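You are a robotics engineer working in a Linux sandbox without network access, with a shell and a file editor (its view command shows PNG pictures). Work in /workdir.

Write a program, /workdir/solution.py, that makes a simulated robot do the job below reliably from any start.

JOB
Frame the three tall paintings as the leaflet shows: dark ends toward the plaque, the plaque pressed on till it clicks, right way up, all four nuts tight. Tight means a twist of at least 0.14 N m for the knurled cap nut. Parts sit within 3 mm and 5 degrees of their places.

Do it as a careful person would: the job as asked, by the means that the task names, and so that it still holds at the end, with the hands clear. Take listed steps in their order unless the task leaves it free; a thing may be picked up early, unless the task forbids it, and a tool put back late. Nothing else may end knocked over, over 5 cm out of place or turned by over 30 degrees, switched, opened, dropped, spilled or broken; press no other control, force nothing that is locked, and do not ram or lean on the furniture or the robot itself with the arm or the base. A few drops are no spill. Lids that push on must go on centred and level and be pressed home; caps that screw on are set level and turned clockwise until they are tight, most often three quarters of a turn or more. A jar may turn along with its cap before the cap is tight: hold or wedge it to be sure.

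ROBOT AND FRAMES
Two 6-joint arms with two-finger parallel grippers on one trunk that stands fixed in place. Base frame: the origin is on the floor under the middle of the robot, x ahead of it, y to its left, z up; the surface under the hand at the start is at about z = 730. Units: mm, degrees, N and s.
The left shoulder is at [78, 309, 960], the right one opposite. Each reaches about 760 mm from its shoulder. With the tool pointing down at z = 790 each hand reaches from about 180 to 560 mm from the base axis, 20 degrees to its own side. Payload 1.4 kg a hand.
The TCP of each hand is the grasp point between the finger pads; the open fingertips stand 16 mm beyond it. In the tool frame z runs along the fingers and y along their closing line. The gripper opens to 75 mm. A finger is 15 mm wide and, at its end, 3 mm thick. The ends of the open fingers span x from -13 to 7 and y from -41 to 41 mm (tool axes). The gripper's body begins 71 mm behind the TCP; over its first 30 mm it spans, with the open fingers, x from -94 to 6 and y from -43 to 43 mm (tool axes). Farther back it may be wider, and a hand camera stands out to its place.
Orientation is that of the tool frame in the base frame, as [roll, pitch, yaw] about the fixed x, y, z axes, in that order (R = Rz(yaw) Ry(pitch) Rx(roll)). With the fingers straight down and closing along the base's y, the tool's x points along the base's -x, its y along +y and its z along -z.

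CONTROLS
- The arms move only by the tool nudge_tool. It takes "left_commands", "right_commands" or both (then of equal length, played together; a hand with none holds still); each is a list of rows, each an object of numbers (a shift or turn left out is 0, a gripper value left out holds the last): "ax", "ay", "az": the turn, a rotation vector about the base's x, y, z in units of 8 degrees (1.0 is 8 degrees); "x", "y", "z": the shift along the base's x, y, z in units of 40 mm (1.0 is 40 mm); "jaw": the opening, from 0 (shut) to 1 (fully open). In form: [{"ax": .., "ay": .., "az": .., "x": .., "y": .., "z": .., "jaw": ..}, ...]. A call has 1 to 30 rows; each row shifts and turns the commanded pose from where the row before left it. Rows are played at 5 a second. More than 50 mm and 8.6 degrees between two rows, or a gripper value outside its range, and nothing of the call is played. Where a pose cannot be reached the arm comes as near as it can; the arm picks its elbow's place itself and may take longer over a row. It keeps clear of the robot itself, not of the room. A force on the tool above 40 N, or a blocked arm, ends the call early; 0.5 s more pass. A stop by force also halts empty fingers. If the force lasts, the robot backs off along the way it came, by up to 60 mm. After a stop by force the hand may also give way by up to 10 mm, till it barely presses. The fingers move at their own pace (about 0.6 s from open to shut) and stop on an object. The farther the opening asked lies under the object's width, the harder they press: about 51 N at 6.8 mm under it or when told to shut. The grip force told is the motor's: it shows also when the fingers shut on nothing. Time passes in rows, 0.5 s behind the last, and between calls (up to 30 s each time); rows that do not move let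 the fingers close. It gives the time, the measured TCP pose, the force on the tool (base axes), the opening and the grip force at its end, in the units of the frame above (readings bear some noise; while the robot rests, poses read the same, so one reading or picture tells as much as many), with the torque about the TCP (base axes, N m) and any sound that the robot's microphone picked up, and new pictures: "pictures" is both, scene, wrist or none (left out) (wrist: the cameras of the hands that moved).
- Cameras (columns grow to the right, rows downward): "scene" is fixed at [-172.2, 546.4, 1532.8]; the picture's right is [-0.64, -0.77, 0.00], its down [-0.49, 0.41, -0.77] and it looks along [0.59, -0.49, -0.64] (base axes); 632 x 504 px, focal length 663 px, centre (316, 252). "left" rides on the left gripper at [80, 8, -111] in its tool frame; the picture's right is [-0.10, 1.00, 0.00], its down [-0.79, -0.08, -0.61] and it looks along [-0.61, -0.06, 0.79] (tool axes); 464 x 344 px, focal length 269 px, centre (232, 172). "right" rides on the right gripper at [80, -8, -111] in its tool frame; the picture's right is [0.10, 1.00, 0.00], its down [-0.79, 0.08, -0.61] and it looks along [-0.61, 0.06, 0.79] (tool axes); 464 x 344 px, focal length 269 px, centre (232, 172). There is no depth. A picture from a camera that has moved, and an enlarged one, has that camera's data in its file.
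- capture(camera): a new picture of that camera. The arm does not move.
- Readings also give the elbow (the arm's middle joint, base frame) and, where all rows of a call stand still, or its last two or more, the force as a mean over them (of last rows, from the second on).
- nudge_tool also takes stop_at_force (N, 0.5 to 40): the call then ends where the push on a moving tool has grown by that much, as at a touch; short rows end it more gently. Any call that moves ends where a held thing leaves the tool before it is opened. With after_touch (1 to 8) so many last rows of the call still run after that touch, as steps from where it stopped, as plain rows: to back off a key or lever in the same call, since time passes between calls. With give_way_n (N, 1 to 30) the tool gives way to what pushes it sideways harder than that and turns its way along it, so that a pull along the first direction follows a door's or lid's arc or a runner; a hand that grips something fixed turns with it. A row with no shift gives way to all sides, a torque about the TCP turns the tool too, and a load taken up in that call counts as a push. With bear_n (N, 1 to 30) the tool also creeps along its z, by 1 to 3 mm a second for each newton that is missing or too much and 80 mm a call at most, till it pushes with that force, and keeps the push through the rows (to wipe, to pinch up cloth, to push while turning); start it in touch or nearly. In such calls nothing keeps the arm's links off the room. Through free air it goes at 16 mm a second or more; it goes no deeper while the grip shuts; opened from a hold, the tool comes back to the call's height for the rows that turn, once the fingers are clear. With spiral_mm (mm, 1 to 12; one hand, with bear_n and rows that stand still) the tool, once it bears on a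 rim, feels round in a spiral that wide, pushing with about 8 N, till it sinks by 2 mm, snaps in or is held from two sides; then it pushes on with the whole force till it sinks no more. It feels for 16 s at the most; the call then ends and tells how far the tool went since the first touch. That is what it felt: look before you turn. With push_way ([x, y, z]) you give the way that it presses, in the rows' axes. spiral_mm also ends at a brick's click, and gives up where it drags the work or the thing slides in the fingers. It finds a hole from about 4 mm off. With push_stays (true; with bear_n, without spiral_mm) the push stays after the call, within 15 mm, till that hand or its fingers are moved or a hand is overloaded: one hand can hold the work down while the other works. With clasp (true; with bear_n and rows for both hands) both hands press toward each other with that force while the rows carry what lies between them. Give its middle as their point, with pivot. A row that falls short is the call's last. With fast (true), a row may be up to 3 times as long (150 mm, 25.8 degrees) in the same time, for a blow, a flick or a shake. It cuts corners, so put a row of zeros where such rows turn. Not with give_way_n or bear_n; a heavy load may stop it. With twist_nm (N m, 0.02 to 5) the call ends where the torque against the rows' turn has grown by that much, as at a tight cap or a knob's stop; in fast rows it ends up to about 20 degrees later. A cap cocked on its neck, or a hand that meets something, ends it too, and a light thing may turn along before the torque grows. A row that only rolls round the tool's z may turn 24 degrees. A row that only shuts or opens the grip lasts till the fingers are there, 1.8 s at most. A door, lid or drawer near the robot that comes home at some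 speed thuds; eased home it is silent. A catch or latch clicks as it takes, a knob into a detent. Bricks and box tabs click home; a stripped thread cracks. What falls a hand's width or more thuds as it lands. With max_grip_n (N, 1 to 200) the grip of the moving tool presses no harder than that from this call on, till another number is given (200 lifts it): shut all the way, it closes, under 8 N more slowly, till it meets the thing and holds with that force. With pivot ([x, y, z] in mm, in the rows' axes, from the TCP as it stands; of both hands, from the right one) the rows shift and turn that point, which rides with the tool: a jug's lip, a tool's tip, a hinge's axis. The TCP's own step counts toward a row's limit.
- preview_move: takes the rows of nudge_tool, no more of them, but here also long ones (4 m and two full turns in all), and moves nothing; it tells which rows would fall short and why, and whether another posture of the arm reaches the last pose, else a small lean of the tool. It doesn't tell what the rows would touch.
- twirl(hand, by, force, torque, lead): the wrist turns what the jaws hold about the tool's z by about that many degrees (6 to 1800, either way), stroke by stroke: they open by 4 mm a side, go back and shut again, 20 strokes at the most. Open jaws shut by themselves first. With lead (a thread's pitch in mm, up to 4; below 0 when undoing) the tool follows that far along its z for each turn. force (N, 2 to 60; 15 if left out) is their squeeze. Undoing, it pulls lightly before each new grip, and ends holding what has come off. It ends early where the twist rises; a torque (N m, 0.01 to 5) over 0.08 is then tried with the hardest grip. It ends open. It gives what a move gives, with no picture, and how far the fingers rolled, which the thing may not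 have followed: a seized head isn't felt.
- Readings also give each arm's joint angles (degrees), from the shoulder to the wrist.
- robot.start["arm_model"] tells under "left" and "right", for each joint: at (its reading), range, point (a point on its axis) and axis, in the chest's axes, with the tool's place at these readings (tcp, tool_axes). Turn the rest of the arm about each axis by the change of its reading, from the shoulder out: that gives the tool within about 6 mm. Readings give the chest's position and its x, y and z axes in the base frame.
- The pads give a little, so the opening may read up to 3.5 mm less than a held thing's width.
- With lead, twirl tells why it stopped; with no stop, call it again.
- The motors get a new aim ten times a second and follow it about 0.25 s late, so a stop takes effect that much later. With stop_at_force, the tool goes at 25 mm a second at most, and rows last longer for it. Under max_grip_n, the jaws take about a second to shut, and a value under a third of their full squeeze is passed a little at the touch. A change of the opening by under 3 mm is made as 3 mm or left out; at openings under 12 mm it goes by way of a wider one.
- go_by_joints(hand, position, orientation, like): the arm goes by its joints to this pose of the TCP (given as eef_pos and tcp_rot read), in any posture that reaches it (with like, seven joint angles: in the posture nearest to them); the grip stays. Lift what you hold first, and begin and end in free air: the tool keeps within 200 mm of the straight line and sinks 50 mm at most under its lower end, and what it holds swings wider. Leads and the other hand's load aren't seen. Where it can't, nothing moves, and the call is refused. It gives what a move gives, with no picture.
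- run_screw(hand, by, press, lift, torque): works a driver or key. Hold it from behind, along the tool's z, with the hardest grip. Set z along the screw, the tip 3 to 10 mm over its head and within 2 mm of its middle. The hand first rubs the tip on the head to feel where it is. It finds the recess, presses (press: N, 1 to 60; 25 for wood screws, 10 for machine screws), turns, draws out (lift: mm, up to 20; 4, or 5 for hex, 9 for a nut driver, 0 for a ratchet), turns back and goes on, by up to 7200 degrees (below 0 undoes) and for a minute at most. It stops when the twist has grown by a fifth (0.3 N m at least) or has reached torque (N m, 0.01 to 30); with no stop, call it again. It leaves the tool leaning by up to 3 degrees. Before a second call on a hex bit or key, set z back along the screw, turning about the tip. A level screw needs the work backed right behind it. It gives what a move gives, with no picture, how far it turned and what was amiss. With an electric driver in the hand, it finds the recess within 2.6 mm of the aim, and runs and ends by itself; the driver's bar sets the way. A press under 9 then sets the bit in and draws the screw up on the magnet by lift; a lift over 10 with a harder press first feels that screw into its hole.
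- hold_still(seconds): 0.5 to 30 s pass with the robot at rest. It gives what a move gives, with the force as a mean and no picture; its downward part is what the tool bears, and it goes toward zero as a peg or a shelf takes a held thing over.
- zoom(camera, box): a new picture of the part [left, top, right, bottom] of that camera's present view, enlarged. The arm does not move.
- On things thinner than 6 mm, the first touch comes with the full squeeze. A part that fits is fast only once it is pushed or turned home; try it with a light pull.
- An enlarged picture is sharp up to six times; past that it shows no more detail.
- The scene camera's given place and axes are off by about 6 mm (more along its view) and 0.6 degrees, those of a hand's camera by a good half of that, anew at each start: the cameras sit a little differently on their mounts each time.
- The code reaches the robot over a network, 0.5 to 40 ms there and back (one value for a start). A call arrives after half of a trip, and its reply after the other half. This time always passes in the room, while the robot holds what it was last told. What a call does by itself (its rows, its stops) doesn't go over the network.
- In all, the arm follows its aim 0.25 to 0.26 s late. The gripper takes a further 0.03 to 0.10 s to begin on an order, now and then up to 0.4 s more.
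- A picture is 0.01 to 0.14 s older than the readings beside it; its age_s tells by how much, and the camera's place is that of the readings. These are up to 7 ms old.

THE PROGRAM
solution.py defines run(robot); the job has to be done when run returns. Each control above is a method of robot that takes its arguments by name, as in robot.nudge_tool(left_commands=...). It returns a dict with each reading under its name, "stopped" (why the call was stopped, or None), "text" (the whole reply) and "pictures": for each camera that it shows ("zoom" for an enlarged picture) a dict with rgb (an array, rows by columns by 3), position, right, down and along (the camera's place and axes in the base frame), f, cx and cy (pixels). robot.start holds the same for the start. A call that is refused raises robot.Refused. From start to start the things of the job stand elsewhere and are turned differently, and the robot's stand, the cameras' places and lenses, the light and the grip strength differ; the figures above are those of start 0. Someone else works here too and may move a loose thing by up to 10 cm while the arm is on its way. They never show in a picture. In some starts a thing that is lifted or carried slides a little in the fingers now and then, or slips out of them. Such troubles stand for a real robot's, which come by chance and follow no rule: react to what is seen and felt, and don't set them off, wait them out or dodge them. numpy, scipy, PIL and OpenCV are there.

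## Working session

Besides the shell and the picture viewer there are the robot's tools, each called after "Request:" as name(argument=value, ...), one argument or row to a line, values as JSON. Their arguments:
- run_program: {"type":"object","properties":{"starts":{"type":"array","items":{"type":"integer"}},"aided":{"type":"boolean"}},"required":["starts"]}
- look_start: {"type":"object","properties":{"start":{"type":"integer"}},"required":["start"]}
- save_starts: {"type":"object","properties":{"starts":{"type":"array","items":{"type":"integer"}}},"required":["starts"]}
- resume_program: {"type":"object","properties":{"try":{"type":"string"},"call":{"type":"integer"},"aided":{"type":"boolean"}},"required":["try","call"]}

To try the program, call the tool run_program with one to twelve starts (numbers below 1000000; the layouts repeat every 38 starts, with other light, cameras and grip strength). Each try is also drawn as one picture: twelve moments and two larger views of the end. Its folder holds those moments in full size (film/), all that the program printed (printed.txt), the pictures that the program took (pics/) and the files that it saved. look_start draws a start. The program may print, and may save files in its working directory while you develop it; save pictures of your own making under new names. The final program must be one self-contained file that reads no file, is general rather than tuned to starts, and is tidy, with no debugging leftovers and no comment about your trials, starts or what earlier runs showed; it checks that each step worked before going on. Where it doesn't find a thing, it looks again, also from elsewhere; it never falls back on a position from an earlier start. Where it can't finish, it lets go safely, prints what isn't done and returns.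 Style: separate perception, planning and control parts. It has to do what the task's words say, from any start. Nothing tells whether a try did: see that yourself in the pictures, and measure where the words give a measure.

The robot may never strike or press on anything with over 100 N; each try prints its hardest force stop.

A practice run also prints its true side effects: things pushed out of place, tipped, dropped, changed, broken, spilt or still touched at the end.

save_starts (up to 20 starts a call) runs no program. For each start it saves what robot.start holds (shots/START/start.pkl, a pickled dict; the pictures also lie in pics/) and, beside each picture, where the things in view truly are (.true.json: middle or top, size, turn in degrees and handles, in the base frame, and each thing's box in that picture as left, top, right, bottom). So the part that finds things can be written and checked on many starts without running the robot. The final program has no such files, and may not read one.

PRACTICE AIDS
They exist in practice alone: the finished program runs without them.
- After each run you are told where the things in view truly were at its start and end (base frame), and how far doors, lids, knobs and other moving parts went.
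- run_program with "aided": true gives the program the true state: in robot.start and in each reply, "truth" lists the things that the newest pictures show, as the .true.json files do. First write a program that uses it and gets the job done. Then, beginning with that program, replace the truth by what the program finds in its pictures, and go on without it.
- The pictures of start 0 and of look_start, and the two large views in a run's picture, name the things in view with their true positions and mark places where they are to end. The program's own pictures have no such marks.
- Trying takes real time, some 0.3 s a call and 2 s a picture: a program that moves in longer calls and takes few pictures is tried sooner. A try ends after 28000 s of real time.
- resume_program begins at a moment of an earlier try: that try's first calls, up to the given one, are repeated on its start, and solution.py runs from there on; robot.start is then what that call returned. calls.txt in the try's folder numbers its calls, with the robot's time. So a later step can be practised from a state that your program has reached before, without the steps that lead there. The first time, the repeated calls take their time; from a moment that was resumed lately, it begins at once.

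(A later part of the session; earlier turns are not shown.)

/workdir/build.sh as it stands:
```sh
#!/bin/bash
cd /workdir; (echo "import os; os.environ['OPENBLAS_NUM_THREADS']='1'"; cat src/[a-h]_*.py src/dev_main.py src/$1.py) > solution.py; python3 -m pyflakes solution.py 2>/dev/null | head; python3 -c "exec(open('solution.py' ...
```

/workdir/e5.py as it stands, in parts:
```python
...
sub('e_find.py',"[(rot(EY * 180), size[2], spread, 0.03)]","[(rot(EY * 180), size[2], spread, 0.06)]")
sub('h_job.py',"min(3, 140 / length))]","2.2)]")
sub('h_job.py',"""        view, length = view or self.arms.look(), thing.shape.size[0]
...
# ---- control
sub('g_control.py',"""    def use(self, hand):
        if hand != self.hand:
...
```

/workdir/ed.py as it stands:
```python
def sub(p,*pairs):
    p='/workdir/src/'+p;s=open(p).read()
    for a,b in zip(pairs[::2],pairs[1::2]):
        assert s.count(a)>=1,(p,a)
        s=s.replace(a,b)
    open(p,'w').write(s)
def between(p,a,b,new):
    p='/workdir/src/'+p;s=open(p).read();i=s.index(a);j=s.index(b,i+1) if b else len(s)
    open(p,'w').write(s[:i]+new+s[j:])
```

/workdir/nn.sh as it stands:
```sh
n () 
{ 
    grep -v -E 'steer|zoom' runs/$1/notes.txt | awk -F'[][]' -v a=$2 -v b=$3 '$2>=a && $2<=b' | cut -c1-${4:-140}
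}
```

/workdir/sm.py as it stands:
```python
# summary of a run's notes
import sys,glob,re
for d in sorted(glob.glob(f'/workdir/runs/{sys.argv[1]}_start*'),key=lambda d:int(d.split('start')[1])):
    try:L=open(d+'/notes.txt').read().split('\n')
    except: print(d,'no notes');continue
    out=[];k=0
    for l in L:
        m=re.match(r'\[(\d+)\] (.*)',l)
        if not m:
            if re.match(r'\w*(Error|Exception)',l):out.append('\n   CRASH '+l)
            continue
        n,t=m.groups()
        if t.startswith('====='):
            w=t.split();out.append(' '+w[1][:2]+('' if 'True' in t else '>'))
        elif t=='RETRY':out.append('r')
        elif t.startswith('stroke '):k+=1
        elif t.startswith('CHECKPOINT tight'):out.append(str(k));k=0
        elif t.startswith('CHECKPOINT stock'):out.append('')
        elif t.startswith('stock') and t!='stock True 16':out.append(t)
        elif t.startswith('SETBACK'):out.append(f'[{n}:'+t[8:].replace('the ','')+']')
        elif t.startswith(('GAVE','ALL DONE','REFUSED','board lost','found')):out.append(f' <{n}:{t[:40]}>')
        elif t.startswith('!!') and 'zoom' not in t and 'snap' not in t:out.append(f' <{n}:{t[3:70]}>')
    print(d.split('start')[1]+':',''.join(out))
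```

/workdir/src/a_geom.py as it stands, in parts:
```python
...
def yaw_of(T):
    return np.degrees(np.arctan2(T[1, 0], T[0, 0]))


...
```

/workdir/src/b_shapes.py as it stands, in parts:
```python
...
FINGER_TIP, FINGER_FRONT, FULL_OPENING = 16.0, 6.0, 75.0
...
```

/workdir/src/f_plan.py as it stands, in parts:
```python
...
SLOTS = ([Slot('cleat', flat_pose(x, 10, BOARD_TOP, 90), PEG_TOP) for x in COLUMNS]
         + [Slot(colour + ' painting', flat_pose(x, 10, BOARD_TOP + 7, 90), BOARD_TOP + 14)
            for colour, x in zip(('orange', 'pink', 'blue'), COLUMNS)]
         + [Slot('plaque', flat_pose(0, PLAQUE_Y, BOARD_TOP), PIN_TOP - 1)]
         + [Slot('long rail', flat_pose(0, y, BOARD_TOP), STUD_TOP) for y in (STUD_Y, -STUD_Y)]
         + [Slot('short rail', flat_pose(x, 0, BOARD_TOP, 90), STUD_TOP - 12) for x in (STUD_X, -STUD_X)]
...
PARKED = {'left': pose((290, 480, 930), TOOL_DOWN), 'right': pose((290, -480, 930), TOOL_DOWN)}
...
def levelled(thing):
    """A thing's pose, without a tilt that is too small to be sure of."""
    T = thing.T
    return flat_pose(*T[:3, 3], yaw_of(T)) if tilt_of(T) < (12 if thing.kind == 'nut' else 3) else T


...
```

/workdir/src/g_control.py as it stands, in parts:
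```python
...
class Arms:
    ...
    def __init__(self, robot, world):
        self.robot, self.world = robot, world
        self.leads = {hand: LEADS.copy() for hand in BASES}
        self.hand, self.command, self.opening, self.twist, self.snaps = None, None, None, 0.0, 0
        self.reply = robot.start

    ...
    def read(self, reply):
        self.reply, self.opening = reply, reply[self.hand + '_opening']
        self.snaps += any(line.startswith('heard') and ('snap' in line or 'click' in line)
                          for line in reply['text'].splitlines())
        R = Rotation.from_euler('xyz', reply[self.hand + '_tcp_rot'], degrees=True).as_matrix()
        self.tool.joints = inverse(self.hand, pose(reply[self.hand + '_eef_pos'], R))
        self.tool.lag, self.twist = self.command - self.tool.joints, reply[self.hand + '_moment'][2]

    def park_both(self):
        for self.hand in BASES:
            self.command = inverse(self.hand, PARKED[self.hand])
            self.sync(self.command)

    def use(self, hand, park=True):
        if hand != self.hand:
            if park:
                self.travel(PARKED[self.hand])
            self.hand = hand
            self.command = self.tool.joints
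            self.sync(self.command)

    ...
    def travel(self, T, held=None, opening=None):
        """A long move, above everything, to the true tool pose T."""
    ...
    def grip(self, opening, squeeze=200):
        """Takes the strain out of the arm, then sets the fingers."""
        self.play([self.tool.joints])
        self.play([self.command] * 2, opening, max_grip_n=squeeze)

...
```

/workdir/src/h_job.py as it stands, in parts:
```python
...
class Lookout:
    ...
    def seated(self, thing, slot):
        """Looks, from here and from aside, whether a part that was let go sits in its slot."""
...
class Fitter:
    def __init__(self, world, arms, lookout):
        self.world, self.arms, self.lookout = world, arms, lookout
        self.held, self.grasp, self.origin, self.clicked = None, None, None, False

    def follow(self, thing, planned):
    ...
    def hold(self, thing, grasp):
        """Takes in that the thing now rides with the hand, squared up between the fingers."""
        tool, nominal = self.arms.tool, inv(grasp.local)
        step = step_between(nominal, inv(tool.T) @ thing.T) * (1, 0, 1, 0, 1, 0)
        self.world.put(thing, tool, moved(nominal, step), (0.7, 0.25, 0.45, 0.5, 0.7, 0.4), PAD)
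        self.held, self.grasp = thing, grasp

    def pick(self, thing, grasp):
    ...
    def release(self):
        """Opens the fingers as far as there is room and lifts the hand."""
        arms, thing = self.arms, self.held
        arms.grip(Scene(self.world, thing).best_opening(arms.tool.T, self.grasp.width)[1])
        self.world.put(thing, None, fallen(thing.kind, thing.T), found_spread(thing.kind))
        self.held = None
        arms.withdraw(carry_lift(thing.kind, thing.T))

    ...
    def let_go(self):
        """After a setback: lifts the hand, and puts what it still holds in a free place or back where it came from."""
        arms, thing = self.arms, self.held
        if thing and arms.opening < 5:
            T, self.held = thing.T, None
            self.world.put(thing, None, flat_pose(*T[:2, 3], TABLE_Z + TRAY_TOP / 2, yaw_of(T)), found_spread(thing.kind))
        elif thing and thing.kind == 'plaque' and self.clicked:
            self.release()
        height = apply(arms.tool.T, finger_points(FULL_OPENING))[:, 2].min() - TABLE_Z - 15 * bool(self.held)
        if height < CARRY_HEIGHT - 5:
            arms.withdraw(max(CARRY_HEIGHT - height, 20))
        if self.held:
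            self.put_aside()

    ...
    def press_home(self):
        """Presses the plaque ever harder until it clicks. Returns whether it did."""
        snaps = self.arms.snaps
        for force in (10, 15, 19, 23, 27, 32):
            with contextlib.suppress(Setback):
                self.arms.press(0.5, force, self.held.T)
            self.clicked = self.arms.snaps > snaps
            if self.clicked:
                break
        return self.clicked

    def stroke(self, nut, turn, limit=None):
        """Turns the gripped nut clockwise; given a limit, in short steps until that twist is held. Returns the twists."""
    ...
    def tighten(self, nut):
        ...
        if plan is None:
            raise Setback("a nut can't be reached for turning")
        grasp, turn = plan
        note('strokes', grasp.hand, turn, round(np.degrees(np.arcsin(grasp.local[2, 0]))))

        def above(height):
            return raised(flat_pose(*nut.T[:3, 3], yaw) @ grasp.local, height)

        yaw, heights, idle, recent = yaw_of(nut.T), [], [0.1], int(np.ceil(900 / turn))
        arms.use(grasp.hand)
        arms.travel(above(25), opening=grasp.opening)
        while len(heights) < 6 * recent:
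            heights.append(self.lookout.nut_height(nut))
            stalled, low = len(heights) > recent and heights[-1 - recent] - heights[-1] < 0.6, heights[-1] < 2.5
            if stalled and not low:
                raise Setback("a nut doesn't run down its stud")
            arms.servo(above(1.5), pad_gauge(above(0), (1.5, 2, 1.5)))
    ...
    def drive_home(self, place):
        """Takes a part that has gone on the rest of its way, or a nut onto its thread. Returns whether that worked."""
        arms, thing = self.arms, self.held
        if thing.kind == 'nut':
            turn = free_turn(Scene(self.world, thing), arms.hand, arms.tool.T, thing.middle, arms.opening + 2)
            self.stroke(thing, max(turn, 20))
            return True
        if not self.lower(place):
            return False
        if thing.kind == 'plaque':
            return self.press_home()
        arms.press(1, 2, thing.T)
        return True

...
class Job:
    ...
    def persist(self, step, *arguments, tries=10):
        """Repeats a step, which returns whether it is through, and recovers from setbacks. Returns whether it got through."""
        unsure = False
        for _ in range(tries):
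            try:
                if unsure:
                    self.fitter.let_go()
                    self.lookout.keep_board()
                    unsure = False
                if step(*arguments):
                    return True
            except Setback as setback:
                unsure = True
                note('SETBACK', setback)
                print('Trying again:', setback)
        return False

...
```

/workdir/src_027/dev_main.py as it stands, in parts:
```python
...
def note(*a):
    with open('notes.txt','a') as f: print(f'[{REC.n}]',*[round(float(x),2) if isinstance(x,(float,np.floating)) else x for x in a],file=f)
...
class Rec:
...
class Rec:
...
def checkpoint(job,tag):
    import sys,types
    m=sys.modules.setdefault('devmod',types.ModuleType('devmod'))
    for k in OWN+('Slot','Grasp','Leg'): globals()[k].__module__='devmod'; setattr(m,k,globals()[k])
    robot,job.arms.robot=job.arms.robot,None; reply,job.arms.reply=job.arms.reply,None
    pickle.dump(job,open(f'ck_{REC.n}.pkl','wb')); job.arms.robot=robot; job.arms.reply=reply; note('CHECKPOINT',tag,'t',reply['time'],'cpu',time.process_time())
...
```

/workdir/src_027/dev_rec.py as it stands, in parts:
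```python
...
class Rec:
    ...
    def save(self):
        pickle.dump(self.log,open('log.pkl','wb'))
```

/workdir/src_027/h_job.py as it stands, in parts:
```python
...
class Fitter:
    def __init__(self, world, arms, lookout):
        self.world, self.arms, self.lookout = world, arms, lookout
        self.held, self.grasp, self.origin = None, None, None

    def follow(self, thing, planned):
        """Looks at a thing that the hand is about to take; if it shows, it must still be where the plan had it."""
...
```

```bash
cd /workdir; for s in 0 29 9 14 34; do echo "== $s"; grep -E 'examine|=====|SETBACK|NOPLAN|found|Error|set down|REFUS|!! [ng]|\] rest' runs/029_start$s/notes.txt | cut -c1-110; done
```

```text
== 0
[107] examine nut [453.58  59.03 745.96] 0.03 2 0.52 0.52 1.34 [453.29  59.32 738.34]
[117] examine nut [399.33  63.11 745.99] 0.12 2 0.56 0.57 1.28 [399.11  63.03 738.08]
[127] examine nut [506.74  29.64 745.73] 0.71 2 0.55 0.55 2.27 [506.13  30.03 738.52]
[142] examine nut [286.57 124.82 740.54] 30.9 3 0.29 0.4 92.02 [292.93 123.5  735.42]
[142] ===== nut right False 6.04 29.0 -87 [312.08  64.23 747.4 ] 90.0
[180] set down [-0.84 -1.96  1.09  0.41 -0.26  0.06]
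[202] examine nut [312.49  70.56 746.85] 88.83 3 0.47 0.45 89.86 [310.59  62.58 747.17]
[202] ===== nut left False 3.24 33.0 66 [313.18  68.72 741.88] 25.0
[236] set down [-0.34  0.97  0.83 -0.67  0.37  0.15]
[253] examine nut [312.37  68.36 745.43] 1.84 2 0.57 0.58 1.81 [311.98  68.5  738.03]
== 29
[109] examine long rail [355.14 446.57 748.01] 15.33 3 0.8 0.81 14.75 [354.92 443.61 736.73]
[119] examine nut [452.68 207.53 746.1 ] 0.17 2 0.54 0.53 3.62 [451.9  207.27 738.92]
[129] examine nut [398.29 208.8  746.28] 0.23 2 0.55 0.56 2.85 [398.22 208.57 738.4 ]
[139] examine nut [506.79 206.34 746.19] 0.1 2 0.52 0.52 2.79 [506.11 206.41 738.7 ]
[154] examine nut [279.55 248.79 739.16] 90.09 3 0.54 0.52 91.86 [287.85 247.66 739.17]
[154] ===== nut left False 6.45 24.0 90 [312.8  208.09 747.4 ] 90.0
[183] set down [-0.83  0.65 -0.26  0.16  0.66 -0.16]
[205] examine nut [313.04 216.4  746.37] 90.99 3 0.47 0.45 90.24 [311.68 208.27 746.11]
[205] ===== nut left False 3.31 33.0 66 [315.19 212.84 741.88] 25.0
[234] set down [-2.37  2.29  0.18  0.05  0.57  0.24]
[251] examine nut [313.01 214.12 746.35] 2.72 2 0.58 0.57 2.21 [312.29 214.07 738.74]
== 9
[109] examine long rail [418.38 351.78 738.86] 89.7 3 0.79 0.76 89.4 [419.32 339.9  738.9 ]
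[109] ===== long rail left False 0.99 38.0 0 [ 480. -160.  840.] 0.0
[130] rest 0.74 0.69  [-0.92 -2.03 -0.54  0.15]
[157] rest 0.79 0.69  [ 0.4  -0.73  0.3   0.08]
[164] set down [-1.95 -1.52  1.09 -0.06  0.71 -0.12]
[185] examine nut [557.48 102.16 746.14] 0.1 2 0.71 0.73 2.29 [557.44 102.01 737.99]
[195] examine nut [449.17 103.81 746.04] 0.14 2 0.51 0.51 2.91 [450.29 104.2  736.17]
[205] examine nut [490.5  102.14 745.92] 0.23 2 0.52 0.54 3.18 [490.82 102.51 737.29]
[215] examine nut [349.64  88.26 746.27] 1.78 2 0.56 0.56 3.41 [349.15  88.28 738.42]
== 14
[109] examine long rail [497.91 396.73 747.7 ] 9.19 3 0.79 0.79 8.47 [497.8  395.11 735.69]
[121] examine short rail [366.63 154.01 738.86] 90.31 3 0.83 0.8 90.63 [378.95 152.76 738.89]
[121] ===== short rail left False 1.63 38.0 0 [ 480. -160.  840.] 0.0
[143] rest 0.56 0.6  [-0.23  0.46  0.41 -0.21]
[171] rest 0.79 0.78  [-0.84 -2.16  0.26  0.15]
[178] set down [-0.54 -2.35  0.86 -0.48  0.85 -0.29]
[199] examine nut [573.43 253.67 745.95] 0.16 2 0.68 0.66 3.3 [573.12 253.43 738.7 ]
[209] examine nut [549.9  156.7  745.86] 0.11 2 0.63 0.62 4.3 [549.77 157.19 737.86]
[219] examine nut [441.17 160.49 745.94] 0.35 2 0.5 0.52 3.21 [440.83 160.7  737.79]
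[229] examine nut [493.14 178.91 746.23] 0.32 2 0.52 0.54 2.88 [492.69 178.97 738.37]
== 34
[109] examine long rail [550.22 378.48 738.95] 90.21 3 0.85 0.82 90.58 [549.39 366.51 739.  ]
[109] ===== long rail left False 0.38 38.0 0 [ 480. -160.  840.] 0.0
[130] rest 0.63 0.74  [-0.97  1.31  1.19 -0.09]
[157] rest 0.73 0.69  [-0.36 -0.77  1.69 -0.2 ]
[164] set down [-0.65 -0.91  1.03 -0.14  0.34  0.01]
[185] examine nut [608.13 120.33 746.13] 0.19 2 0.73 0.72 1.66 [609.57 120.   737.42]
[195] examine nut [502.18  95.51 745.78] 2.07 2 0.52 0.52 2.19 [502.32  95.76 737.56]
[205] examine nut [395.58 107.77 746.34] 1.9 2 0.53 0.54 2.29 [395.58 107.49 738.14]
[215] examine nut [540.69  87.22 745.72] 2.13 2 0.59 0.59 3.74 [540.64  87.82 737.39]
```

```bash
cd /workdir && cat > e7.py <<'E'
from ed import *
sub('h_job.py',"        self.held, self.grasp, self.origin, self.clicked = None, None, None, False\n","        self.held, self.grasp, self.origin = None, None, None\n        self.caught, self.clicked = False, False\n")
sub('h_job.py',"        self.held, self.grasp = thing, grasp\n","        self.held, self.grasp, self.caught = thing, grasp, False\n")
sub('h_job.py',"""        elif thing and thing.kind == 'plaque' and self.clicked:
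            self.release()
""","""        elif thing and self.caught:
            self.release()
        elif not thing and arms.squeeze > 5:
            arms.grip(arms.opening + 10)
""")
sub('h_job.py',"            self.clicked = self.arms.snaps > snaps\n","            self.caught = self.clicked = self.arms.snaps > snaps\n")
sub('h_job.py',"            self.stroke(thing, max(turn, 20))\n","            self.caught = True\n            self.stroke(thing, max(turn, 20))\n")
sub('g_control.py',"        self.hand, self.command, self.opening, self.twist, self.snaps = None, None, None, 0.0, 0\n","        self.hand, self.command = None, None\n        self.opening, self.squeeze, self.twist, self.snaps = FULL_OPENING, 0.0, 0.0, 0\n")
sub('g_control.py',"        self.reply, self.opening = reply, reply[self.hand + '_opening']\n","        self.reply, self.opening, self.squeeze = reply, reply[self.hand + '_opening'], reply[self.hand + '_gripper_force']\n")
sub('h_job.py',"yaw, heights, idle, recent = yaw_of(nut.T),","yaw, heights, idle, recent = yaw_of(levelled(nut)),")
sub('h_job.py',"            except Setback as setback:\n                unsure = True","            except (Setback, self.arms.robot.Refused, np.linalg.LinAlgError) as setback:\n                unsure = True")
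open('/workdir/src/h_job.py','a').write('''
    def work(self):
        """Does the leaflet's steps in their order, as far as they succeed."""
        self.arms.park_both()
        if not self.persist(self.lookout.take_stock, tries=2):
            return
        self.persist(self.bring_board_near)
        for slot in SLOTS:
            if not self.persist(self.fill, slot, tries=12):
                return

    def inspect(self):
        """Looks the frame over. Returns the slots that are empty or don't look right."""
        world, wrong = self.world, []
        for slot, thing in zip(SLOTS, self.fitted):
            if thing in world.things:
                with contextlib.suppress(Setback):
                    wrong += [slot] * (not self.lookout.seated(thing, slot))
        return wrong + SLOTS[len(self.fitted):]

    def retire(self):
        """Puts down whatever is still held and takes the hands clear."""
        for step in (self.fitter.let_go, self.fitter.let_go, self.arms.park):
            with contextlib.suppress(Setback):
                step()
''')
sub('g_control.py',"""            if park:
                self.travel(PARKED[self.hand])
""","""            if park:
                self.travel(PARKED[self.hand])
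""")
sub('g_control.py',"    def use(self, hand, park=True):","    def park(self):\n        self.travel(PARKED[self.hand])\n\n    def use(self, hand, park=True):")
sub('g_control.py',"            if park:\n                self.travel(PARKED[self.hand])\n","            if park:\n                self.park()\n")
E
python3 e7.py; cat > src/exp19.py <<'E'
_fill=Job.fill
def fill(self,slot):
    done=_fill(self,slot)
    if done:
        self.fitted and checkpoint(self,'tight' if slot.kind=='nut' else slot.kind); REC.save()
    return done
Job.fill=fill
_near=Job.bring_board_near
def near(self):
    if not getattr(self,'stocked',0): self.stocked=1; note('stock',True,len(self.world.things)); checkpoint(self,'stock')
    done=_near(self)
    if done: checkpoint(self,'slid')
    return done
Job.bring_board_near=near
def run(robot):
    global REC,JOB
    REC=Rec(robot)
    try:
        JOB=job=Job(REC); job.work(); job.retire(); wrong=job.inspect(); job.retire()
        note('ALL DONE' if not wrong else 'GAVE UP',[s.kind for s in wrong])
    except BaseException: note(traceback.format_exc())
    REC.save()
E
./build.sh exp19; grep -n "gripper_force" runs/029_start9/calls.txt | head -2
```

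```text
(no output)
```

Request:
run_program(
  starts=[0,2,5,9,14,17,19,32],
)

```text
start 0: the program ran to its end; ended at 985 s after 765 calls; force stops 0; side effects: none; picture: runs/030_start0/film.png
truly, at the start (base frame, mm): frame back board middle [431.0, -132.0, 752.0], turned -97.0 degrees; mounting cleat middle [363.0, -321.0, 745.0], turned -74.0 degrees; tall orange painting middle [500.0, -410.0, 746.0], turned -90.0 degrees; mounting cleat middle [352.0, -384.0, 745.0], turned -90.0 degrees; tall pink painting middle [500.0, -492.0, 746.0], turned -90.0 degrees; mounting cleat middle [352.0, -450.0, 745.0], turned -90.0 degrees; tall blue painting middle [500.0, -328.0, 746.0], turned -90.0 degrees; long frame rail middle [440.0, 267.0, 750.0], turned -4.0 degrees; short frame rail middle [433.0, 171.0, 750.0], turned -4.0 degrees; long frame rail middle [437.0, 219.0, 750.0], turned -4.0 degrees; short frame rail middle [430.0, 124.0, 750.0], turned -4.0 degrees; title plaque middle [352.0, -508.0, 745.0], turned 0.0 degrees; knurled cap nut middle [284.0, 129.0, 739.0], turned 74.0 degrees; knurled cap nut middle [399.0, 69.0, 746.0], turned -94.0 degrees; knurled cap nut middle [453.0, 65.0, 746.0], turned -94.0 degrees; knurled cap nut middle [506.0, 36.0, 746.0], turned 78.0 degrees
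truly, at the end (base frame, mm): frame back board middle [401.0, -144.0, 752.0], turned -96.0 degrees; tall orange painting middle [417.0, -82.0, 755.0], turned -97.0 degrees; tall pink painting middle [410.0, -146.0, 755.0], turned -97.0 degrees; tall blue painting middle [403.0, -209.0, 755.0], turned -96.0 degrees; long frame rail middle [440.0, 267.0, 750.0], turned -4.0 degrees; long frame rail middle [437.0, 219.0, 750.0], turned -4.0 degrees; title plaque middle [353.0, -507.0, 745.0], turned 1.0 degrees; canvas board middle [430.0, -410.0, 734.0], turned -90.0 degrees; frame rail board middle [433.0, 161.0, 734.0], turned -94.0 degrees; red tea towel middle [677.0, -565.0, 748.0], its own corners [[714.0, -529.0, 731.0], [626.0, -496.0, 754.0], [590.0, -537.0, 733.0], [682.0, -694.0, 731.0]], 33% lying open
Trying again: the plaque is no longer where it was
Trying again: the plaque is no longer where it was
Trying again: the plaque is no longer where it was
Trying again: the plaque is no longer where it was
Trying again: the plaque is no longer where it was
Trying again: the plaque is no longer where it was
Trying again: the plaque is no longer where it was
Trying again: the plaque has slid too far in the fingers
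Trying again: the plaque is no longer where it was
Trying again: the plaque is no longer where it was
Trying again: the plaque is no longer where it was
Trying again: the plaque is no longer where it was

start 2: the program ran to its end; ended at 2928 s after 2145 calls; force stops 0; side effects: none; picture: runs/030_start2/film.png
truly, at the start (base frame, mm): frame back board middle [570.0, 22.0, 752.0], turned 97.0 degrees; mounting cleat middle [460.0, -166.0, 745.0], turned 84.0 degrees; tall orange painting middle [599.0, -258.0, 746.0], turned -89.0 degrees; mounting cleat middle [407.0, -246.0, 745.0], turned 93.0 degrees; tall pink painting middle [600.0, -340.0, 746.0], turned -89.0 degrees; mounting cleat middle [451.0, -300.0, 745.0], turned -89.0 degrees; tall blue painting middle [598.0, -176.0, 746.0], turned -89.0 degrees; long frame rail middle [531.0, 412.0, 750.0], turned 1.0 degrees; short frame rail middle [533.0, 316.0, 750.0], turned 1.0 degrees; long frame rail middle [532.0, 364.0, 750.0], turned 1.0 degrees; short frame rail middle [377.0, 244.0, 742.0], turned -89.0 degrees; title plaque middle [452.0, -358.0, 745.0], turned 1.0 degrees; knurled cap nut middle [426.0, 183.0, 746.0], turned -77.0 degrees; knurled cap nut middle [507.0, 211.0, 746.0], turned -89.0 degrees; knurled cap nut middle [561.0, 212.0, 746.0], turned -89.0 degrees; knurled cap nut middle [615.0, 213.0, 746.0], turned -89.0 degrees
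truly, at the end (base frame, mm): frame back board middle [435.0, 29.0, 752.0], turned 88.0 degrees; tall orange painting middle [422.0, -35.0, 755.0], turned 88.0 degrees; tall pink painting middle [425.0, 29.0, 755.0], turned 88.0 degrees; tall blue painting middle [427.0, 93.0, 755.0], turned 88.0 degrees; long frame rail middle [525.0, 25.0, 753.0], turned -92.0 degrees; short frame rail middle [431.0, -81.0, 753.0], turned -2.0 degrees; long frame rail middle [345.0, 33.0, 753.0], turned -92.0 degrees; short frame rail middle [439.0, 139.0, 753.0], turned -2.0 degrees; title plaque middle [501.0, 27.0, 748.0], turned 88.0 degrees; knurled cap nut middle [349.0, 142.0, 773.0], turned 48.0 degrees; knurled cap nut middle [521.0, -84.0, 773.0], turned -57.0 degrees; knurled cap nut middle [529.0, 136.0, 773.0], turned -123.0 degrees; frame rail board middle [533.0, 306.0, 734.0], turned -89.0 degrees; canvas board middle [529.0, -259.0, 734.0], turned -89.0 degrees

start 5: the program ran to its end; ended at 3133 s after 2421 calls; force stops 0; side effects: none; picture: runs/030_start5/film.png
truly, at the start (base frame, mm): frame back board middle [536.0, -42.0, 752.0], turned -93.0 degrees; mounting cleat middle [452.0, -218.0, 745.0], turned -90.0 degrees; tall orange painting middle [600.0, -310.0, 746.0], turned -90.0 degrees; mounting cleat middle [452.0, -284.0, 745.0], turned -90.0 degrees; tall pink painting middle [600.0, -392.0, 746.0], turned -90.0 degrees; mounting cleat middle [452.0, -350.0, 745.0], turned -90.0 degrees; tall blue painting middle [600.0, -228.0, 746.0], turned -90.0 degrees; long frame rail middle [546.0, 347.0, 750.0], turned -1.0 degrees; short frame rail middle [560.0, 290.0, 750.0], turned 4.0 degrees; long frame rail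 middle [367.0, 233.0, 742.0], turned 94.0 degrees; short frame rail middle [543.0, 203.0, 750.0], turned -1.0 degrees; title plaque middle [452.0, -408.0, 745.0], turned 0.0 degrees; knurled cap nut middle [420.0, 234.0, 746.0], turned 105.0 degrees; knurled cap nut middle [498.0, 161.0, 746.0], turned -154.0 degrees; knurled cap nut middle [568.0, 155.0, 746.0], turned 30.0 degrees; knurled cap nut middle [623.0, 144.0, 746.0], turned -91.0 degrees
truly, at the end (base frame, mm): frame back board middle [463.0, -41.0, 752.0], turned -106.0 degrees; tall orange painting middle [490.0, 18.0, 755.0], turned -106.0 degrees; tall pink painting middle [472.0, -43.0, 755.0], turned -106.0 degrees; tall blue painting middle [455.0, -104.0, 755.0], turned -106.0 degrees; long frame rail middle [376.0, -16.0, 753.0], turned -106.0 degrees; short frame rail middle [493.0, 64.0, 753.0], turned -16.0 degrees; long frame rail middle [550.0, -66.0, 753.0], turned 74.0 degrees; short frame rail middle [433.0, -146.0, 753.0], turned -16.0 degrees; title plaque middle [400.0, -23.0, 748.0], turned -106.0 degrees; knurled cap nut middle [346.0, -122.0, 773.0], turned 140.0 degrees; knurled cap nut middle [407.0, 90.0, 773.0], turned -159.0 degrees; knurled cap nut middle [520.0, -171.0, 773.0], turned 12.0 degrees; knurled cap nut middle [580.0, 40.0, 773.0], turned -135.0 degrees; canvas board middle [530.0, -317.0, 734.0], turned -90.0 degrees; frame rail board middle [544.0, 241.0, 734.0], turned -91.0 degrees
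Trying again: the nut is no longer where it was
Trying again: the fingers missed the nut
Trying again: the arm was stopped (stopped in row 1 (left hand): the held thing left the tool; the commanded pose is now the measured one)
Trying again: the nut isn't seen on its stud
Trying again: no nut can be taken
Trying again: the nut isn't seen on its stud

start 9: the program ran to its end; ended at 516 s after 415 calls; force stops 0; side effects: none; picture: runs/030_start9/film.png
truly, at the start (base frame, mm): frame back board middle [489.0, -106.0, 752.0], turned 177.0 degrees; mounting cleat middle [402.0, -268.0, 745.0], turned -90.0 degrees; tall orange painting middle [550.0, -360.0, 746.0], turned -90.0 degrees; mounting cleat middle [402.0, -334.0, 745.0], turned -90.0 degrees; tall pink painting middle [550.0, -442.0, 746.0], turned -90.0 degrees; mounting cleat middle [402.0, -400.0, 745.0], turned -90.0 degrees; tall blue painting middle [550.0, -278.0, 746.0], turned -90.0 degrees; long frame rail middle [418.0, 357.0, 739.0], turned -174.0 degrees; short frame rail middle [480.0, 215.0, 750.0], turned 0.0 degrees; long frame rail middle [480.0, 263.0, 750.0], turned 0.0 degrees; short frame rail middle [524.0, 161.0, 750.0], turned -174.0 degrees; title plaque middle [345.0, -462.0, 745.0], turned 67.0 degrees; knurled cap nut middle [354.0, 94.0, 746.0], turned 153.0 degrees; knurled cap nut middle [453.0, 110.0, 746.0], turned -90.0 degrees; knurled cap nut middle [494.0, 109.0, 746.0], turned -78.0 degrees; knurled cap nut middle [561.0, 110.0, 746.0], turned -90.0 degrees
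truly, at the end (base frame, mm): frame back board middle [410.0, -121.0, 752.0], turned 179.0 degrees; mounting cleat middle [402.0, -268.0, 745.0], turned -90.0 degrees; tall orange painting middle [550.0, -360.0, 746.0], turned -90.0 degrees; mounting cleat middle [474.0, -133.0, 748.0], turned -1.0 degrees; tall pink painting middle [550.0, -442.0, 746.0], turned -90.0 degrees; mounting cleat middle [410.0, -131.0, 748.0], turned -2.0 degrees; tall blue painting middle [550.0, -278.0, 746.0], turned -90.0 degrees; long frame rail middle [418.0, 357.0, 739.0], turned -174.0 degrees; title plaque middle [345.0, -462.0, 745.0], turned 67.0 degrees; knurled cap nut middle [354.0, 94.0, 746.0], turned 153.0 degrees; canvas board middle [480.0, -360.0, 734.0], turned -90.0 degrees; frame rail board middle [480.0, 205.0, 734.0], turned -90.0 degrees
Trying again: no cleat can be taken
Trying again: no cleat can be taken
Trying again: no cleat can be taken
Trying again: no cleat can be taken
Trying again: no cleat can be taken
Trying again: no cleat can be taken
Trying again: no cleat can be taken
Trying again: no cleat can be taken
Trying again: no cleat can be taken
Trying again: no cleat can be taken
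Trying again: no cleat can be taken

start 14: the program ran to its end; ended at 1271 s after 943 calls; force stops 0; side effects: none; picture: runs/030_start14/film.png
truly, at the start (base frame, mm): frame back board middle [552.0, -42.0, 752.0], turned -88.0 degrees; mounting cleat middle [452.0, -218.0, 745.0], turned -90.0 degrees; tall orange painting middle [600.0, -310.0, 746.0], turned -90.0 degrees; mounting cleat middle [452.0, -284.0, 745.0], turned -90.0 degrees; tall pink painting middle [582.0, -388.0, 746.0], turned -79.0 degrees; mounting cleat middle [452.0, -350.0, 745.0], turned -90.0 degrees; tall blue painting middle [600.0, -228.0, 746.0], turned -90.0 degrees; long frame rail middle [505.0, 394.0, 748.0], turned 163.0 degrees; short frame rail middle [371.0, 154.0, 739.0], turned -95.0 degrees; long frame rail middle [533.0, 309.0, 750.0], turned -3.0 degrees; short frame rail middle [529.0, 213.0, 750.0], turned -3.0 degrees; title plaque middle [452.0, -408.0, 745.0], turned 0.0 degrees; knurled cap nut middle [445.0, 160.0, 746.0], turned -93.0 degrees; knurled cap nut middle [497.0, 178.0, 746.0], turned -107.0 degrees; knurled cap nut middle [553.0, 155.0, 746.0], turned -93.0 degrees; knurled cap nut middle [578.0, 251.0, 746.0], turned 175.0 degrees
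truly, at the end (base frame, mm): frame back board middle [552.0, -42.0, 752.0], turned -88.0 degrees; tall orange painting middle [560.0, 21.0, 755.0], turned -88.0 degrees; tall pink painting middle [562.0, -42.0, 755.0], turned -88.0 degrees; tall blue painting middle [564.0, -106.0, 755.0], turned -88.0 degrees; long frame rail middle [505.0, 394.0, 748.0], turned 163.0 degrees; short frame rail middle [371.0, 154.0, 739.0], turned -95.0 degrees; long frame rail middle [533.0, 309.0, 750.0], turned -3.0 degrees; short frame rail middle [529.0, 213.0, 750.0], turned -3.0 degrees; title plaque middle [486.0, -45.0, 748.0], turned -88.0 degrees; knurled cap nut middle [445.0, 160.0, 746.0], turned -93.0 degrees; knurled cap nut middle [497.0, 178.0, 746.0], turned -107.0 degrees; knurled cap nut middle [553.0, 155.0, 746.0], turned -93.0 degrees; knurled cap nut middle [578.0, 251.0, 746.0], turned 175.0 degrees; canvas board middle [530.0, -310.0, 734.0], turned -90.0 degrees; frame rail board middle [531.0, 251.0, 734.0], turned -93.0 degrees
Trying again: the short rail can't be taken out of the board's way
Trying again: the short rail can't be taken out of the board's way
Trying again: the short rail can't be taken out of the board's way
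Trying again: the short rail can't be taken out of the board's way
Trying again: the short rail can't be taken out of the board's way
Trying again: the short rail can't be taken out of the board's way
Trying again: the short rail can't be taken out of the board's way
Trying again: the short rail can't be taken out of the board's way
Trying again: the short rail can't be taken out of the board's way
Trying again: the short rail can't be taken out of the board's way
Trying again: no long rail can be taken
Trying again: no long rail can be taken
Trying again: no long rail can be taken
Trying again: no long rail can be taken
Trying again: no long rail can be taken
Trying again: no long rail can be taken
Trying again: no long rail can be taken
Trying again: no long rail can be taken
Trying again: no long rail can be taken
Trying again: no long rail can be taken
Trying again: no long rail can be taken
Trying again: no long rail can be taken

start 17: the program ran to its end; ended at 5154 s after 4436 calls; force stops 0; side effects: none; picture: runs/030_start17/film.png
truly, at the start (base frame, mm): frame back board middle [573.0, 23.0, 752.0], turned -89.0 degrees; mounting cleat middle [405.0, -174.0, 745.0], turned 79.0 degrees; tall orange painting middle [600.0, -260.0, 746.0], turned -90.0 degrees; mounting cleat middle [504.0, -167.0, 745.0], turned 173.0 degrees; tall pink painting middle [600.0, -342.0, 746.0], turned -90.0 degrees; mounting cleat middle [419.0, -275.0, 745.0], turned 92.0 degrees; tall blue painting middle [600.0, -178.0, 746.0], turned -90.0 degrees; long frame rail middle [535.0, 423.0, 750.0], turned 3.0 degrees; short frame rail middle [539.0, 327.0, 750.0], turned 3.0 degrees; long frame rail middle [537.0, 375.0, 750.0], turned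 3.0 degrees; short frame rail middle [542.0, 279.0, 750.0], turned 3.0 degrees; title plaque middle [452.0, -358.0, 745.0], turned 0.0 degrees; knurled cap nut middle [370.0, 201.0, 738.0], turned -73.0 degrees; knurled cap nut middle [517.0, 221.0, 746.0], turned -87.0 degrees; knurled cap nut middle [554.0, 245.0, 746.0], turned 19.0 degrees; knurled cap nut middle [625.0, 226.0, 746.0], turned -87.0 degrees
truly, at the end (base frame, mm): frame back board middle [436.0, 27.0, 752.0], turned -91.0 degrees; tall orange painting middle [446.0, 90.0, 755.0], turned -91.0 degrees; tall pink painting middle [445.0, 26.0, 755.0], turned -91.0 degrees; tall blue painting middle [444.0, -38.0, 755.0], turned -91.0 degrees; long frame rail middle [345.0, 28.0, 753.0], turned -91.0 degrees; short frame rail middle [437.0, 137.0, 753.0], turned -1.0 degrees; long frame rail middle [525.0, 26.0, 753.0], turned -91.0 degrees; short frame rail middle [434.0, -83.0, 753.0], turned -1.0 degrees; title plaque middle [370.0, 28.0, 748.0], turned -91.0 degrees; knurled cap nut middle [347.0, 138.0, 773.0], turned -50.0 degrees; knurled cap nut middle [524.0, -84.0, 773.0], turned -104.0 degrees; knurled cap nut middle [509.0, 252.0, 746.0], turned 67.0 degrees; knurled cap nut middle [625.0, 226.0, 746.0], turned -87.0 degrees; frame rail board middle [540.0, 317.0, 734.0], turned -87.0 degrees; canvas board middle [530.0, -260.0, 734.0], turned -90.0 degrees
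Trying again: the orange painting doesn't sit well in the fingers
Trying again: the plaque's title can't be read
Trying again: the nut has slid too far in the fingers
Trying again: a nut doesn't run down its stud
Trying again: the arm was stopped (stopped in row 8 (left hand): the held thing left the tool; the commanded pose is now the measured one)
Trying again: the nut won't go on
Trying again: the nut has slid too far in the fingers
Trying again: the nut won't go on
Trying again: the nut won't go on
Trying again: the nut won't go on
Trying again: the nut won't go on
Trying again: the nut won't go on
Trying again: the nut won't go on
Trying again: the nut won't go on
Trying again: the nut won't go on

start 19: the program ran to its end; ended at 3024 s after 2286 calls; force stops 0; side effects: none; picture: runs/030_start19/film.png
truly, at the start (base frame, mm): frame back board middle [387.0, -131.0, 752.0], turned 25.0 degrees; mounting cleat middle [302.0, -318.0, 745.0], turned -90.0 degrees; tall orange painting middle [450.0, -410.0, 746.0], turned -90.0 degrees; mounting cleat middle [289.0, -371.0, 745.0], turned -90.0 degrees; tall pink painting middle [444.0, -525.0, 746.0], turned 129.0 degrees; mounting cleat middle [302.0, -450.0, 745.0], turned -90.0 degrees; tall blue painting middle [450.0, -328.0, 746.0], turned -90.0 degrees; long frame rail middle [382.0, 299.0, 748.0], turned 7.0 degrees; short frame rail middle [386.0, 170.0, 750.0], turned -2.0 degrees; long frame rail middle [438.0, 240.0, 750.0], turned 179.0 degrees; short frame rail middle [384.0, 122.0, 750.0], turned -2.0 degrees; title plaque middle [331.0, -514.0, 745.0], turned -8.0 degrees; knurled cap nut middle [239.0, 119.0, 741.0], turned -68.0 degrees; knurled cap nut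 middle [355.0, 66.0, 746.0], turned -92.0 degrees; knurled cap nut middle [420.0, 66.0, 746.0], turned 63.0 degrees; knurled cap nut middle [463.0, 62.0, 746.0], turned -92.0 degrees
truly, at the end (base frame, mm): frame back board middle [397.0, -137.0, 752.0], turned 1.0 degrees; tall orange painting middle [333.0, -129.0, 755.0], turned 1.0 degrees; tall pink painting middle [397.0, -127.0, 755.0], turned 1.0 degrees; tall blue painting middle [460.0, -126.0, 755.0], turned 1.0 degrees; long frame rail middle [399.0, -227.0, 753.0], turned 1.0 degrees; short frame rail middle [288.0, -139.0, 753.0], turned -89.0 degrees; long frame rail middle [396.0, -47.0, 753.0], turned -179.0 degrees; short frame rail middle [507.0, -135.0, 753.0], turned 91.0 degrees; title plaque middle [398.0, -203.0, 748.0], turned 2.0 degrees; knurled cap nut middle [286.0, -49.0, 773.0], turned -102.0 degrees; knurled cap nut middle [289.0, -229.0, 773.0], turned -35.0 degrees; knurled cap nut middle [509.0, -225.0, 773.0], turned -177.0 degrees; knurled cap nut middle [506.0, -45.0, 773.0], turned 171.0 degrees; canvas board middle [380.0, -410.0, 734.0], turned -90.0 degrees; frame rail board middle [386.0, 160.0, 734.0], turned -92.0 degrees; red tea towel middle [627.0, -565.0, 748.0], its own corners [[664.0, -529.0, 731.0], [576.0, -496.0, 754.0], [540.0, -537.0, 733.0], [632.0, -694.0, 731.0]], 33% lying open

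start 32: the program ran to its end; ended at 3066 s after 2339 calls; force stops 0; side effects: none; picture: runs/030_start32/film.png
truly, at the start (base frame, mm): frame back board middle [510.0, 68.0, 752.0], turned -180.0 degrees; mounting cleat middle [402.0, -118.0, 745.0], turned -90.0 degrees; tall orange painting middle [550.0, -210.0, 746.0], turned -90.0 degrees; mounting cleat middle [402.0, -184.0, 745.0], turned -90.0 degrees; tall pink painting middle [550.0, -292.0, 746.0], turned -90.0 degrees; mounting cleat middle [355.0, -249.0, 745.0], turned 96.0 degrees; tall blue painting middle [550.0, -128.0, 746.0], turned -90.0 degrees; long frame rail middle [527.0, 492.0, 749.0], turned 13.0 degrees; short frame rail middle [471.0, 363.0, 750.0], turned 1.0 degrees; long frame rail middle [470.0, 411.0, 750.0], turned 1.0 degrees; short frame rail middle [472.0, 315.0, 750.0], turned 1.0 degrees; title plaque middle [419.0, -319.0, 745.0], turned -117.0 degrees; knurled cap nut middle [321.0, 338.0, 739.0], turned 94.0 degrees; knurled cap nut middle [429.0, 245.0, 746.0], turned 92.0 degrees; knurled cap nut middle [516.0, 243.0, 746.0], turned 34.0 degrees; knurled cap nut middle [554.0, 260.0, 746.0], turned -89.0 degrees
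truly, at the end (base frame, mm): frame back board middle [397.0, 44.0, 752.0], turned 180.0 degrees; tall orange painting middle [460.0, 33.0, 755.0], turned 180.0 degrees; tall pink painting middle [397.0, 34.0, 755.0], turned 179.0 degrees; tall blue painting middle [332.0, 34.0, 755.0], turned 180.0 degrees; long frame rail middle [397.0, 135.0, 753.0], turned 0.0 degrees; long frame rail middle [396.0, -45.0, 753.0], turned 0.0 degrees; short frame rail middle [287.0, 45.0, 753.0], turned -91.0 degrees; title plaque middle [397.0, 110.0, 748.0], turned 179.0 degrees; knurled cap nut middle [288.0, 135.0, 773.0], turned -175.0 degrees; knurled cap nut middle [286.0, -45.0, 773.0], turned 96.0 degrees; frame rail board middle [471.0, 353.0, 734.0], turned -89.0 degrees; canvas board middle [480.0, -210.0, 734.0], turned -90.0 degrees
Trying again: a nut doesn't run down its stud
Trying again: the nut has slid too far in the fingers
```

```bash
cd /workdir; cp -r src src_030; python3 sm.py 030 | cut -c1-700; source nn.sh; grep -n CHECK runs/030_start0/notes.txt | tail -1; awk '/===== plaque/{c++} c==1||c==8' runs/030_start0/notes.txt | grep -v -E 'steer|zoom' | cut -c1-130
```

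```text
0:  cl cl cl or pi bl pl[440:plaque is no longer where it was] pl[460:plaque is no longer where it was] pl[480:plaque is no longer where it was] pl[500:plaque is no longer where it was] pl[531:plaque is no longer where it was] pl[562:plaque is no longer where it was] pl[593:plaque is no longer where it was] pl[642:plaque has slid too far in fingers] pl[681:plaque is no longer where it was] pl[701:plaque is no longer where it was] pl[721:plaque is no longer where it was] pl[741:plaque is no longer where it was] <765:GAVE UP ['plaque', 'long rail', 'long ra>
2:  sh> cl cl cl or> or pi> pi bl> bl plr lo lorr sh sh nu12 nu12 nu11 nu12 <2145:ALL DONE []>
5:  cl cl cl or pi bl pl lo lo sh sh nu> nu12 nu12 nu[1314:nut is no longer where it was] <1348:found nut [654.81 190.13 745.06] 0.63 Fa> nu[1455:fingers missed nut] <1474:nudge_tool stopped in row 1 (left hand): the held thing left the to>[1476:arm was stopped (stopped in row 1 (left hand): held thing left tool; commanded pose is now measured one)][1534:nut isn't seen on its stud][1561:no nut can be taken] <1824:nudge_tool stopped in row 1 (left hand): the held thing left the to>[1929:nut isn't seen on its stud] <1977:nudge_tool stopped in row 4 (left hand): the held thing left the to> <1978:go_by_joints stopped (left hand): the held thing left the tool; the> <1995:nudge_tool stopped in row
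9: stock True 15 cl cl <310:found cleat [ 394.52 -271.51  744.45] 0.>[319:no cleat can be taken][327:no cleat can be taken][335:no cleat can be taken][343:no cleat can be taken][351:no cleat can be taken][359:no cleat can be taken][367:no cleat can be taken][375:no cleat can be taken][383:no cleat can be taken][391:no cleat can be taken][399:no cleat can be taken] <415:GAVE UP ['cleat', 'orange painting', 'pi>
14: [109:short rail can't be taken out of board's way][125:short rail can't be taken out of board's way][141:short rail can't be taken out of board's way][157:short rail can't be taken out of board's way][173:short rail can't be taken out of board's way][189:short rail can't be taken out of board's way][205:short rail can't be taken out of board's way][221:short rail can't be taken out of board's way][237:short rail can't be taken out of board's way][253:short rail can't be taken out of board's way] cl cl cl or pi bl pl[696:no long rail can be taken][716:no long rail can be taken][736:no long rail can be taken][756:no long rail can be taken][776:no long rail can be taken][796:no long rail ca
17:  clr cl cl or[317:orange painting doesn't sit well in fingers] or pi bl[529:plaque's title can't be read] plr lo lo shrr sh nu[961:nut has slid too far in fingers] nu[1192:a nut doesn't run down its stud]12 nu12 nu <1593:nudge_tool stopped in row 8 (left hand): the held thing left the to>[1595:arm was stopped (stopped in row 8 (left hand): held thing left tool; commanded pose is now measured one)] <1629:found nut [514.44 269.12 750.33] 3.61 Fa> nurrrrrrrr[1845:nut won't go on] nurrrrr[2048:nut has slid too far in fingers] nurrrrrrrr[2260:nut won't go on] nurrrrrrrr[2519:nut won't go on] nurrrrrrrr[2841:nut won't go on] nurrrrrrrr[3200:nut won't go on] nurrrrrrrr[3497:nut won't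 go on] nur
19:  cl cl cl or pi bl pl lo lo> lo sh <737:found short rail [396.88 233.37 750.46] > shrr nu <1253:nudge_tool stopped in row 4 (left hand): the held thing left the to> <1272:nudge_tool stopped in row 4 (left hand): the held thing left the to>23 nu12 <1588:nudge_tool None ["left hand out of reach, approached as far as the > <1590:REFUSED it found no way there; nothing m> nu> nu12 nu <2205:nudge_tool stopped in row 3 (right hand): the held thing left the t>13 <2285:ALL DONE []>
32:  cl cl cl or> or pi> pi bl> bl pl lo lo sh sh nu12 nu12 nurrr[1644:a nut doesn't run down its stud] nu[1678:nut has slid too far in fingers] nu12 nu> nu12 <2339:GAVE UP ['pink painting']>
178:[422] CHECKPOINT blue painting t 528.4 cpu 45.49
[432] ===== plaque right True 5.96 74.0 20 [ 334.31 -142.07  740.22] 0.05
[437] follow 0.46 [-0.51  1.39  0.4  -0.01 -0.03  0.25]
[440] follow 0.42 [-0.51  1.39  0.4  -0.01 -0.03  0.25]
[440] SETBACK the plaque is no longer where it was
[452] examine plaque [ 347.7  -514.15  745.27] 0.26 1 0.64 0.65 0.5 [ 348.84 -515.19  737.12]
[452]    ground plaque [-0.27  0.14  0.21]
[452] reads 0.44
[615] ===== plaque right True 5.81 30.0 20 [ 334.24 -142.92  740.18] 0.06
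[620] follow 0.58 [-0.02 -0.26  0.25  0.1  -0.2   0.19]
[623] follow 0.58 [ 0.16 -0.19  0.41  0.51 -0.34  0.17]
[626] follow 0.59 [ 0.06 -0.27  0.54  0.81 -0.45  0.13]
[629] follow 0.59 [ 0.03 -0.29  0.58  1.11 -0.6   0.1 ]
[636] lifted 0.65 None  [ 1.86  1.72 -0.95 -0.03]
[642]    jumped pink painting 0.64 0.84 [-0.01 -0.6  -2.74 -1.98 -0.33  0.15]
[642] over 0.68 0.73 [ 2.97  2.72 52.71  0.93 -1.05 -0.44] [ 1.94  1.57 -1.31 -0.  ]
[642] SETBACK the plaque has slid too far in the fingers
[654] set down [ 0.34  0.28  0.83 -0.44 -0.45  0.16]
[668] examine plaque [ 348.85 -514.22  745.38] 0.86 1 0.62 0.65 0.4 [ 350.06 -514.93  737.07]
[668]    ground plaque [1.08 0.11 0.51]
[668] reads 0.3
[673] reads 0.7
```

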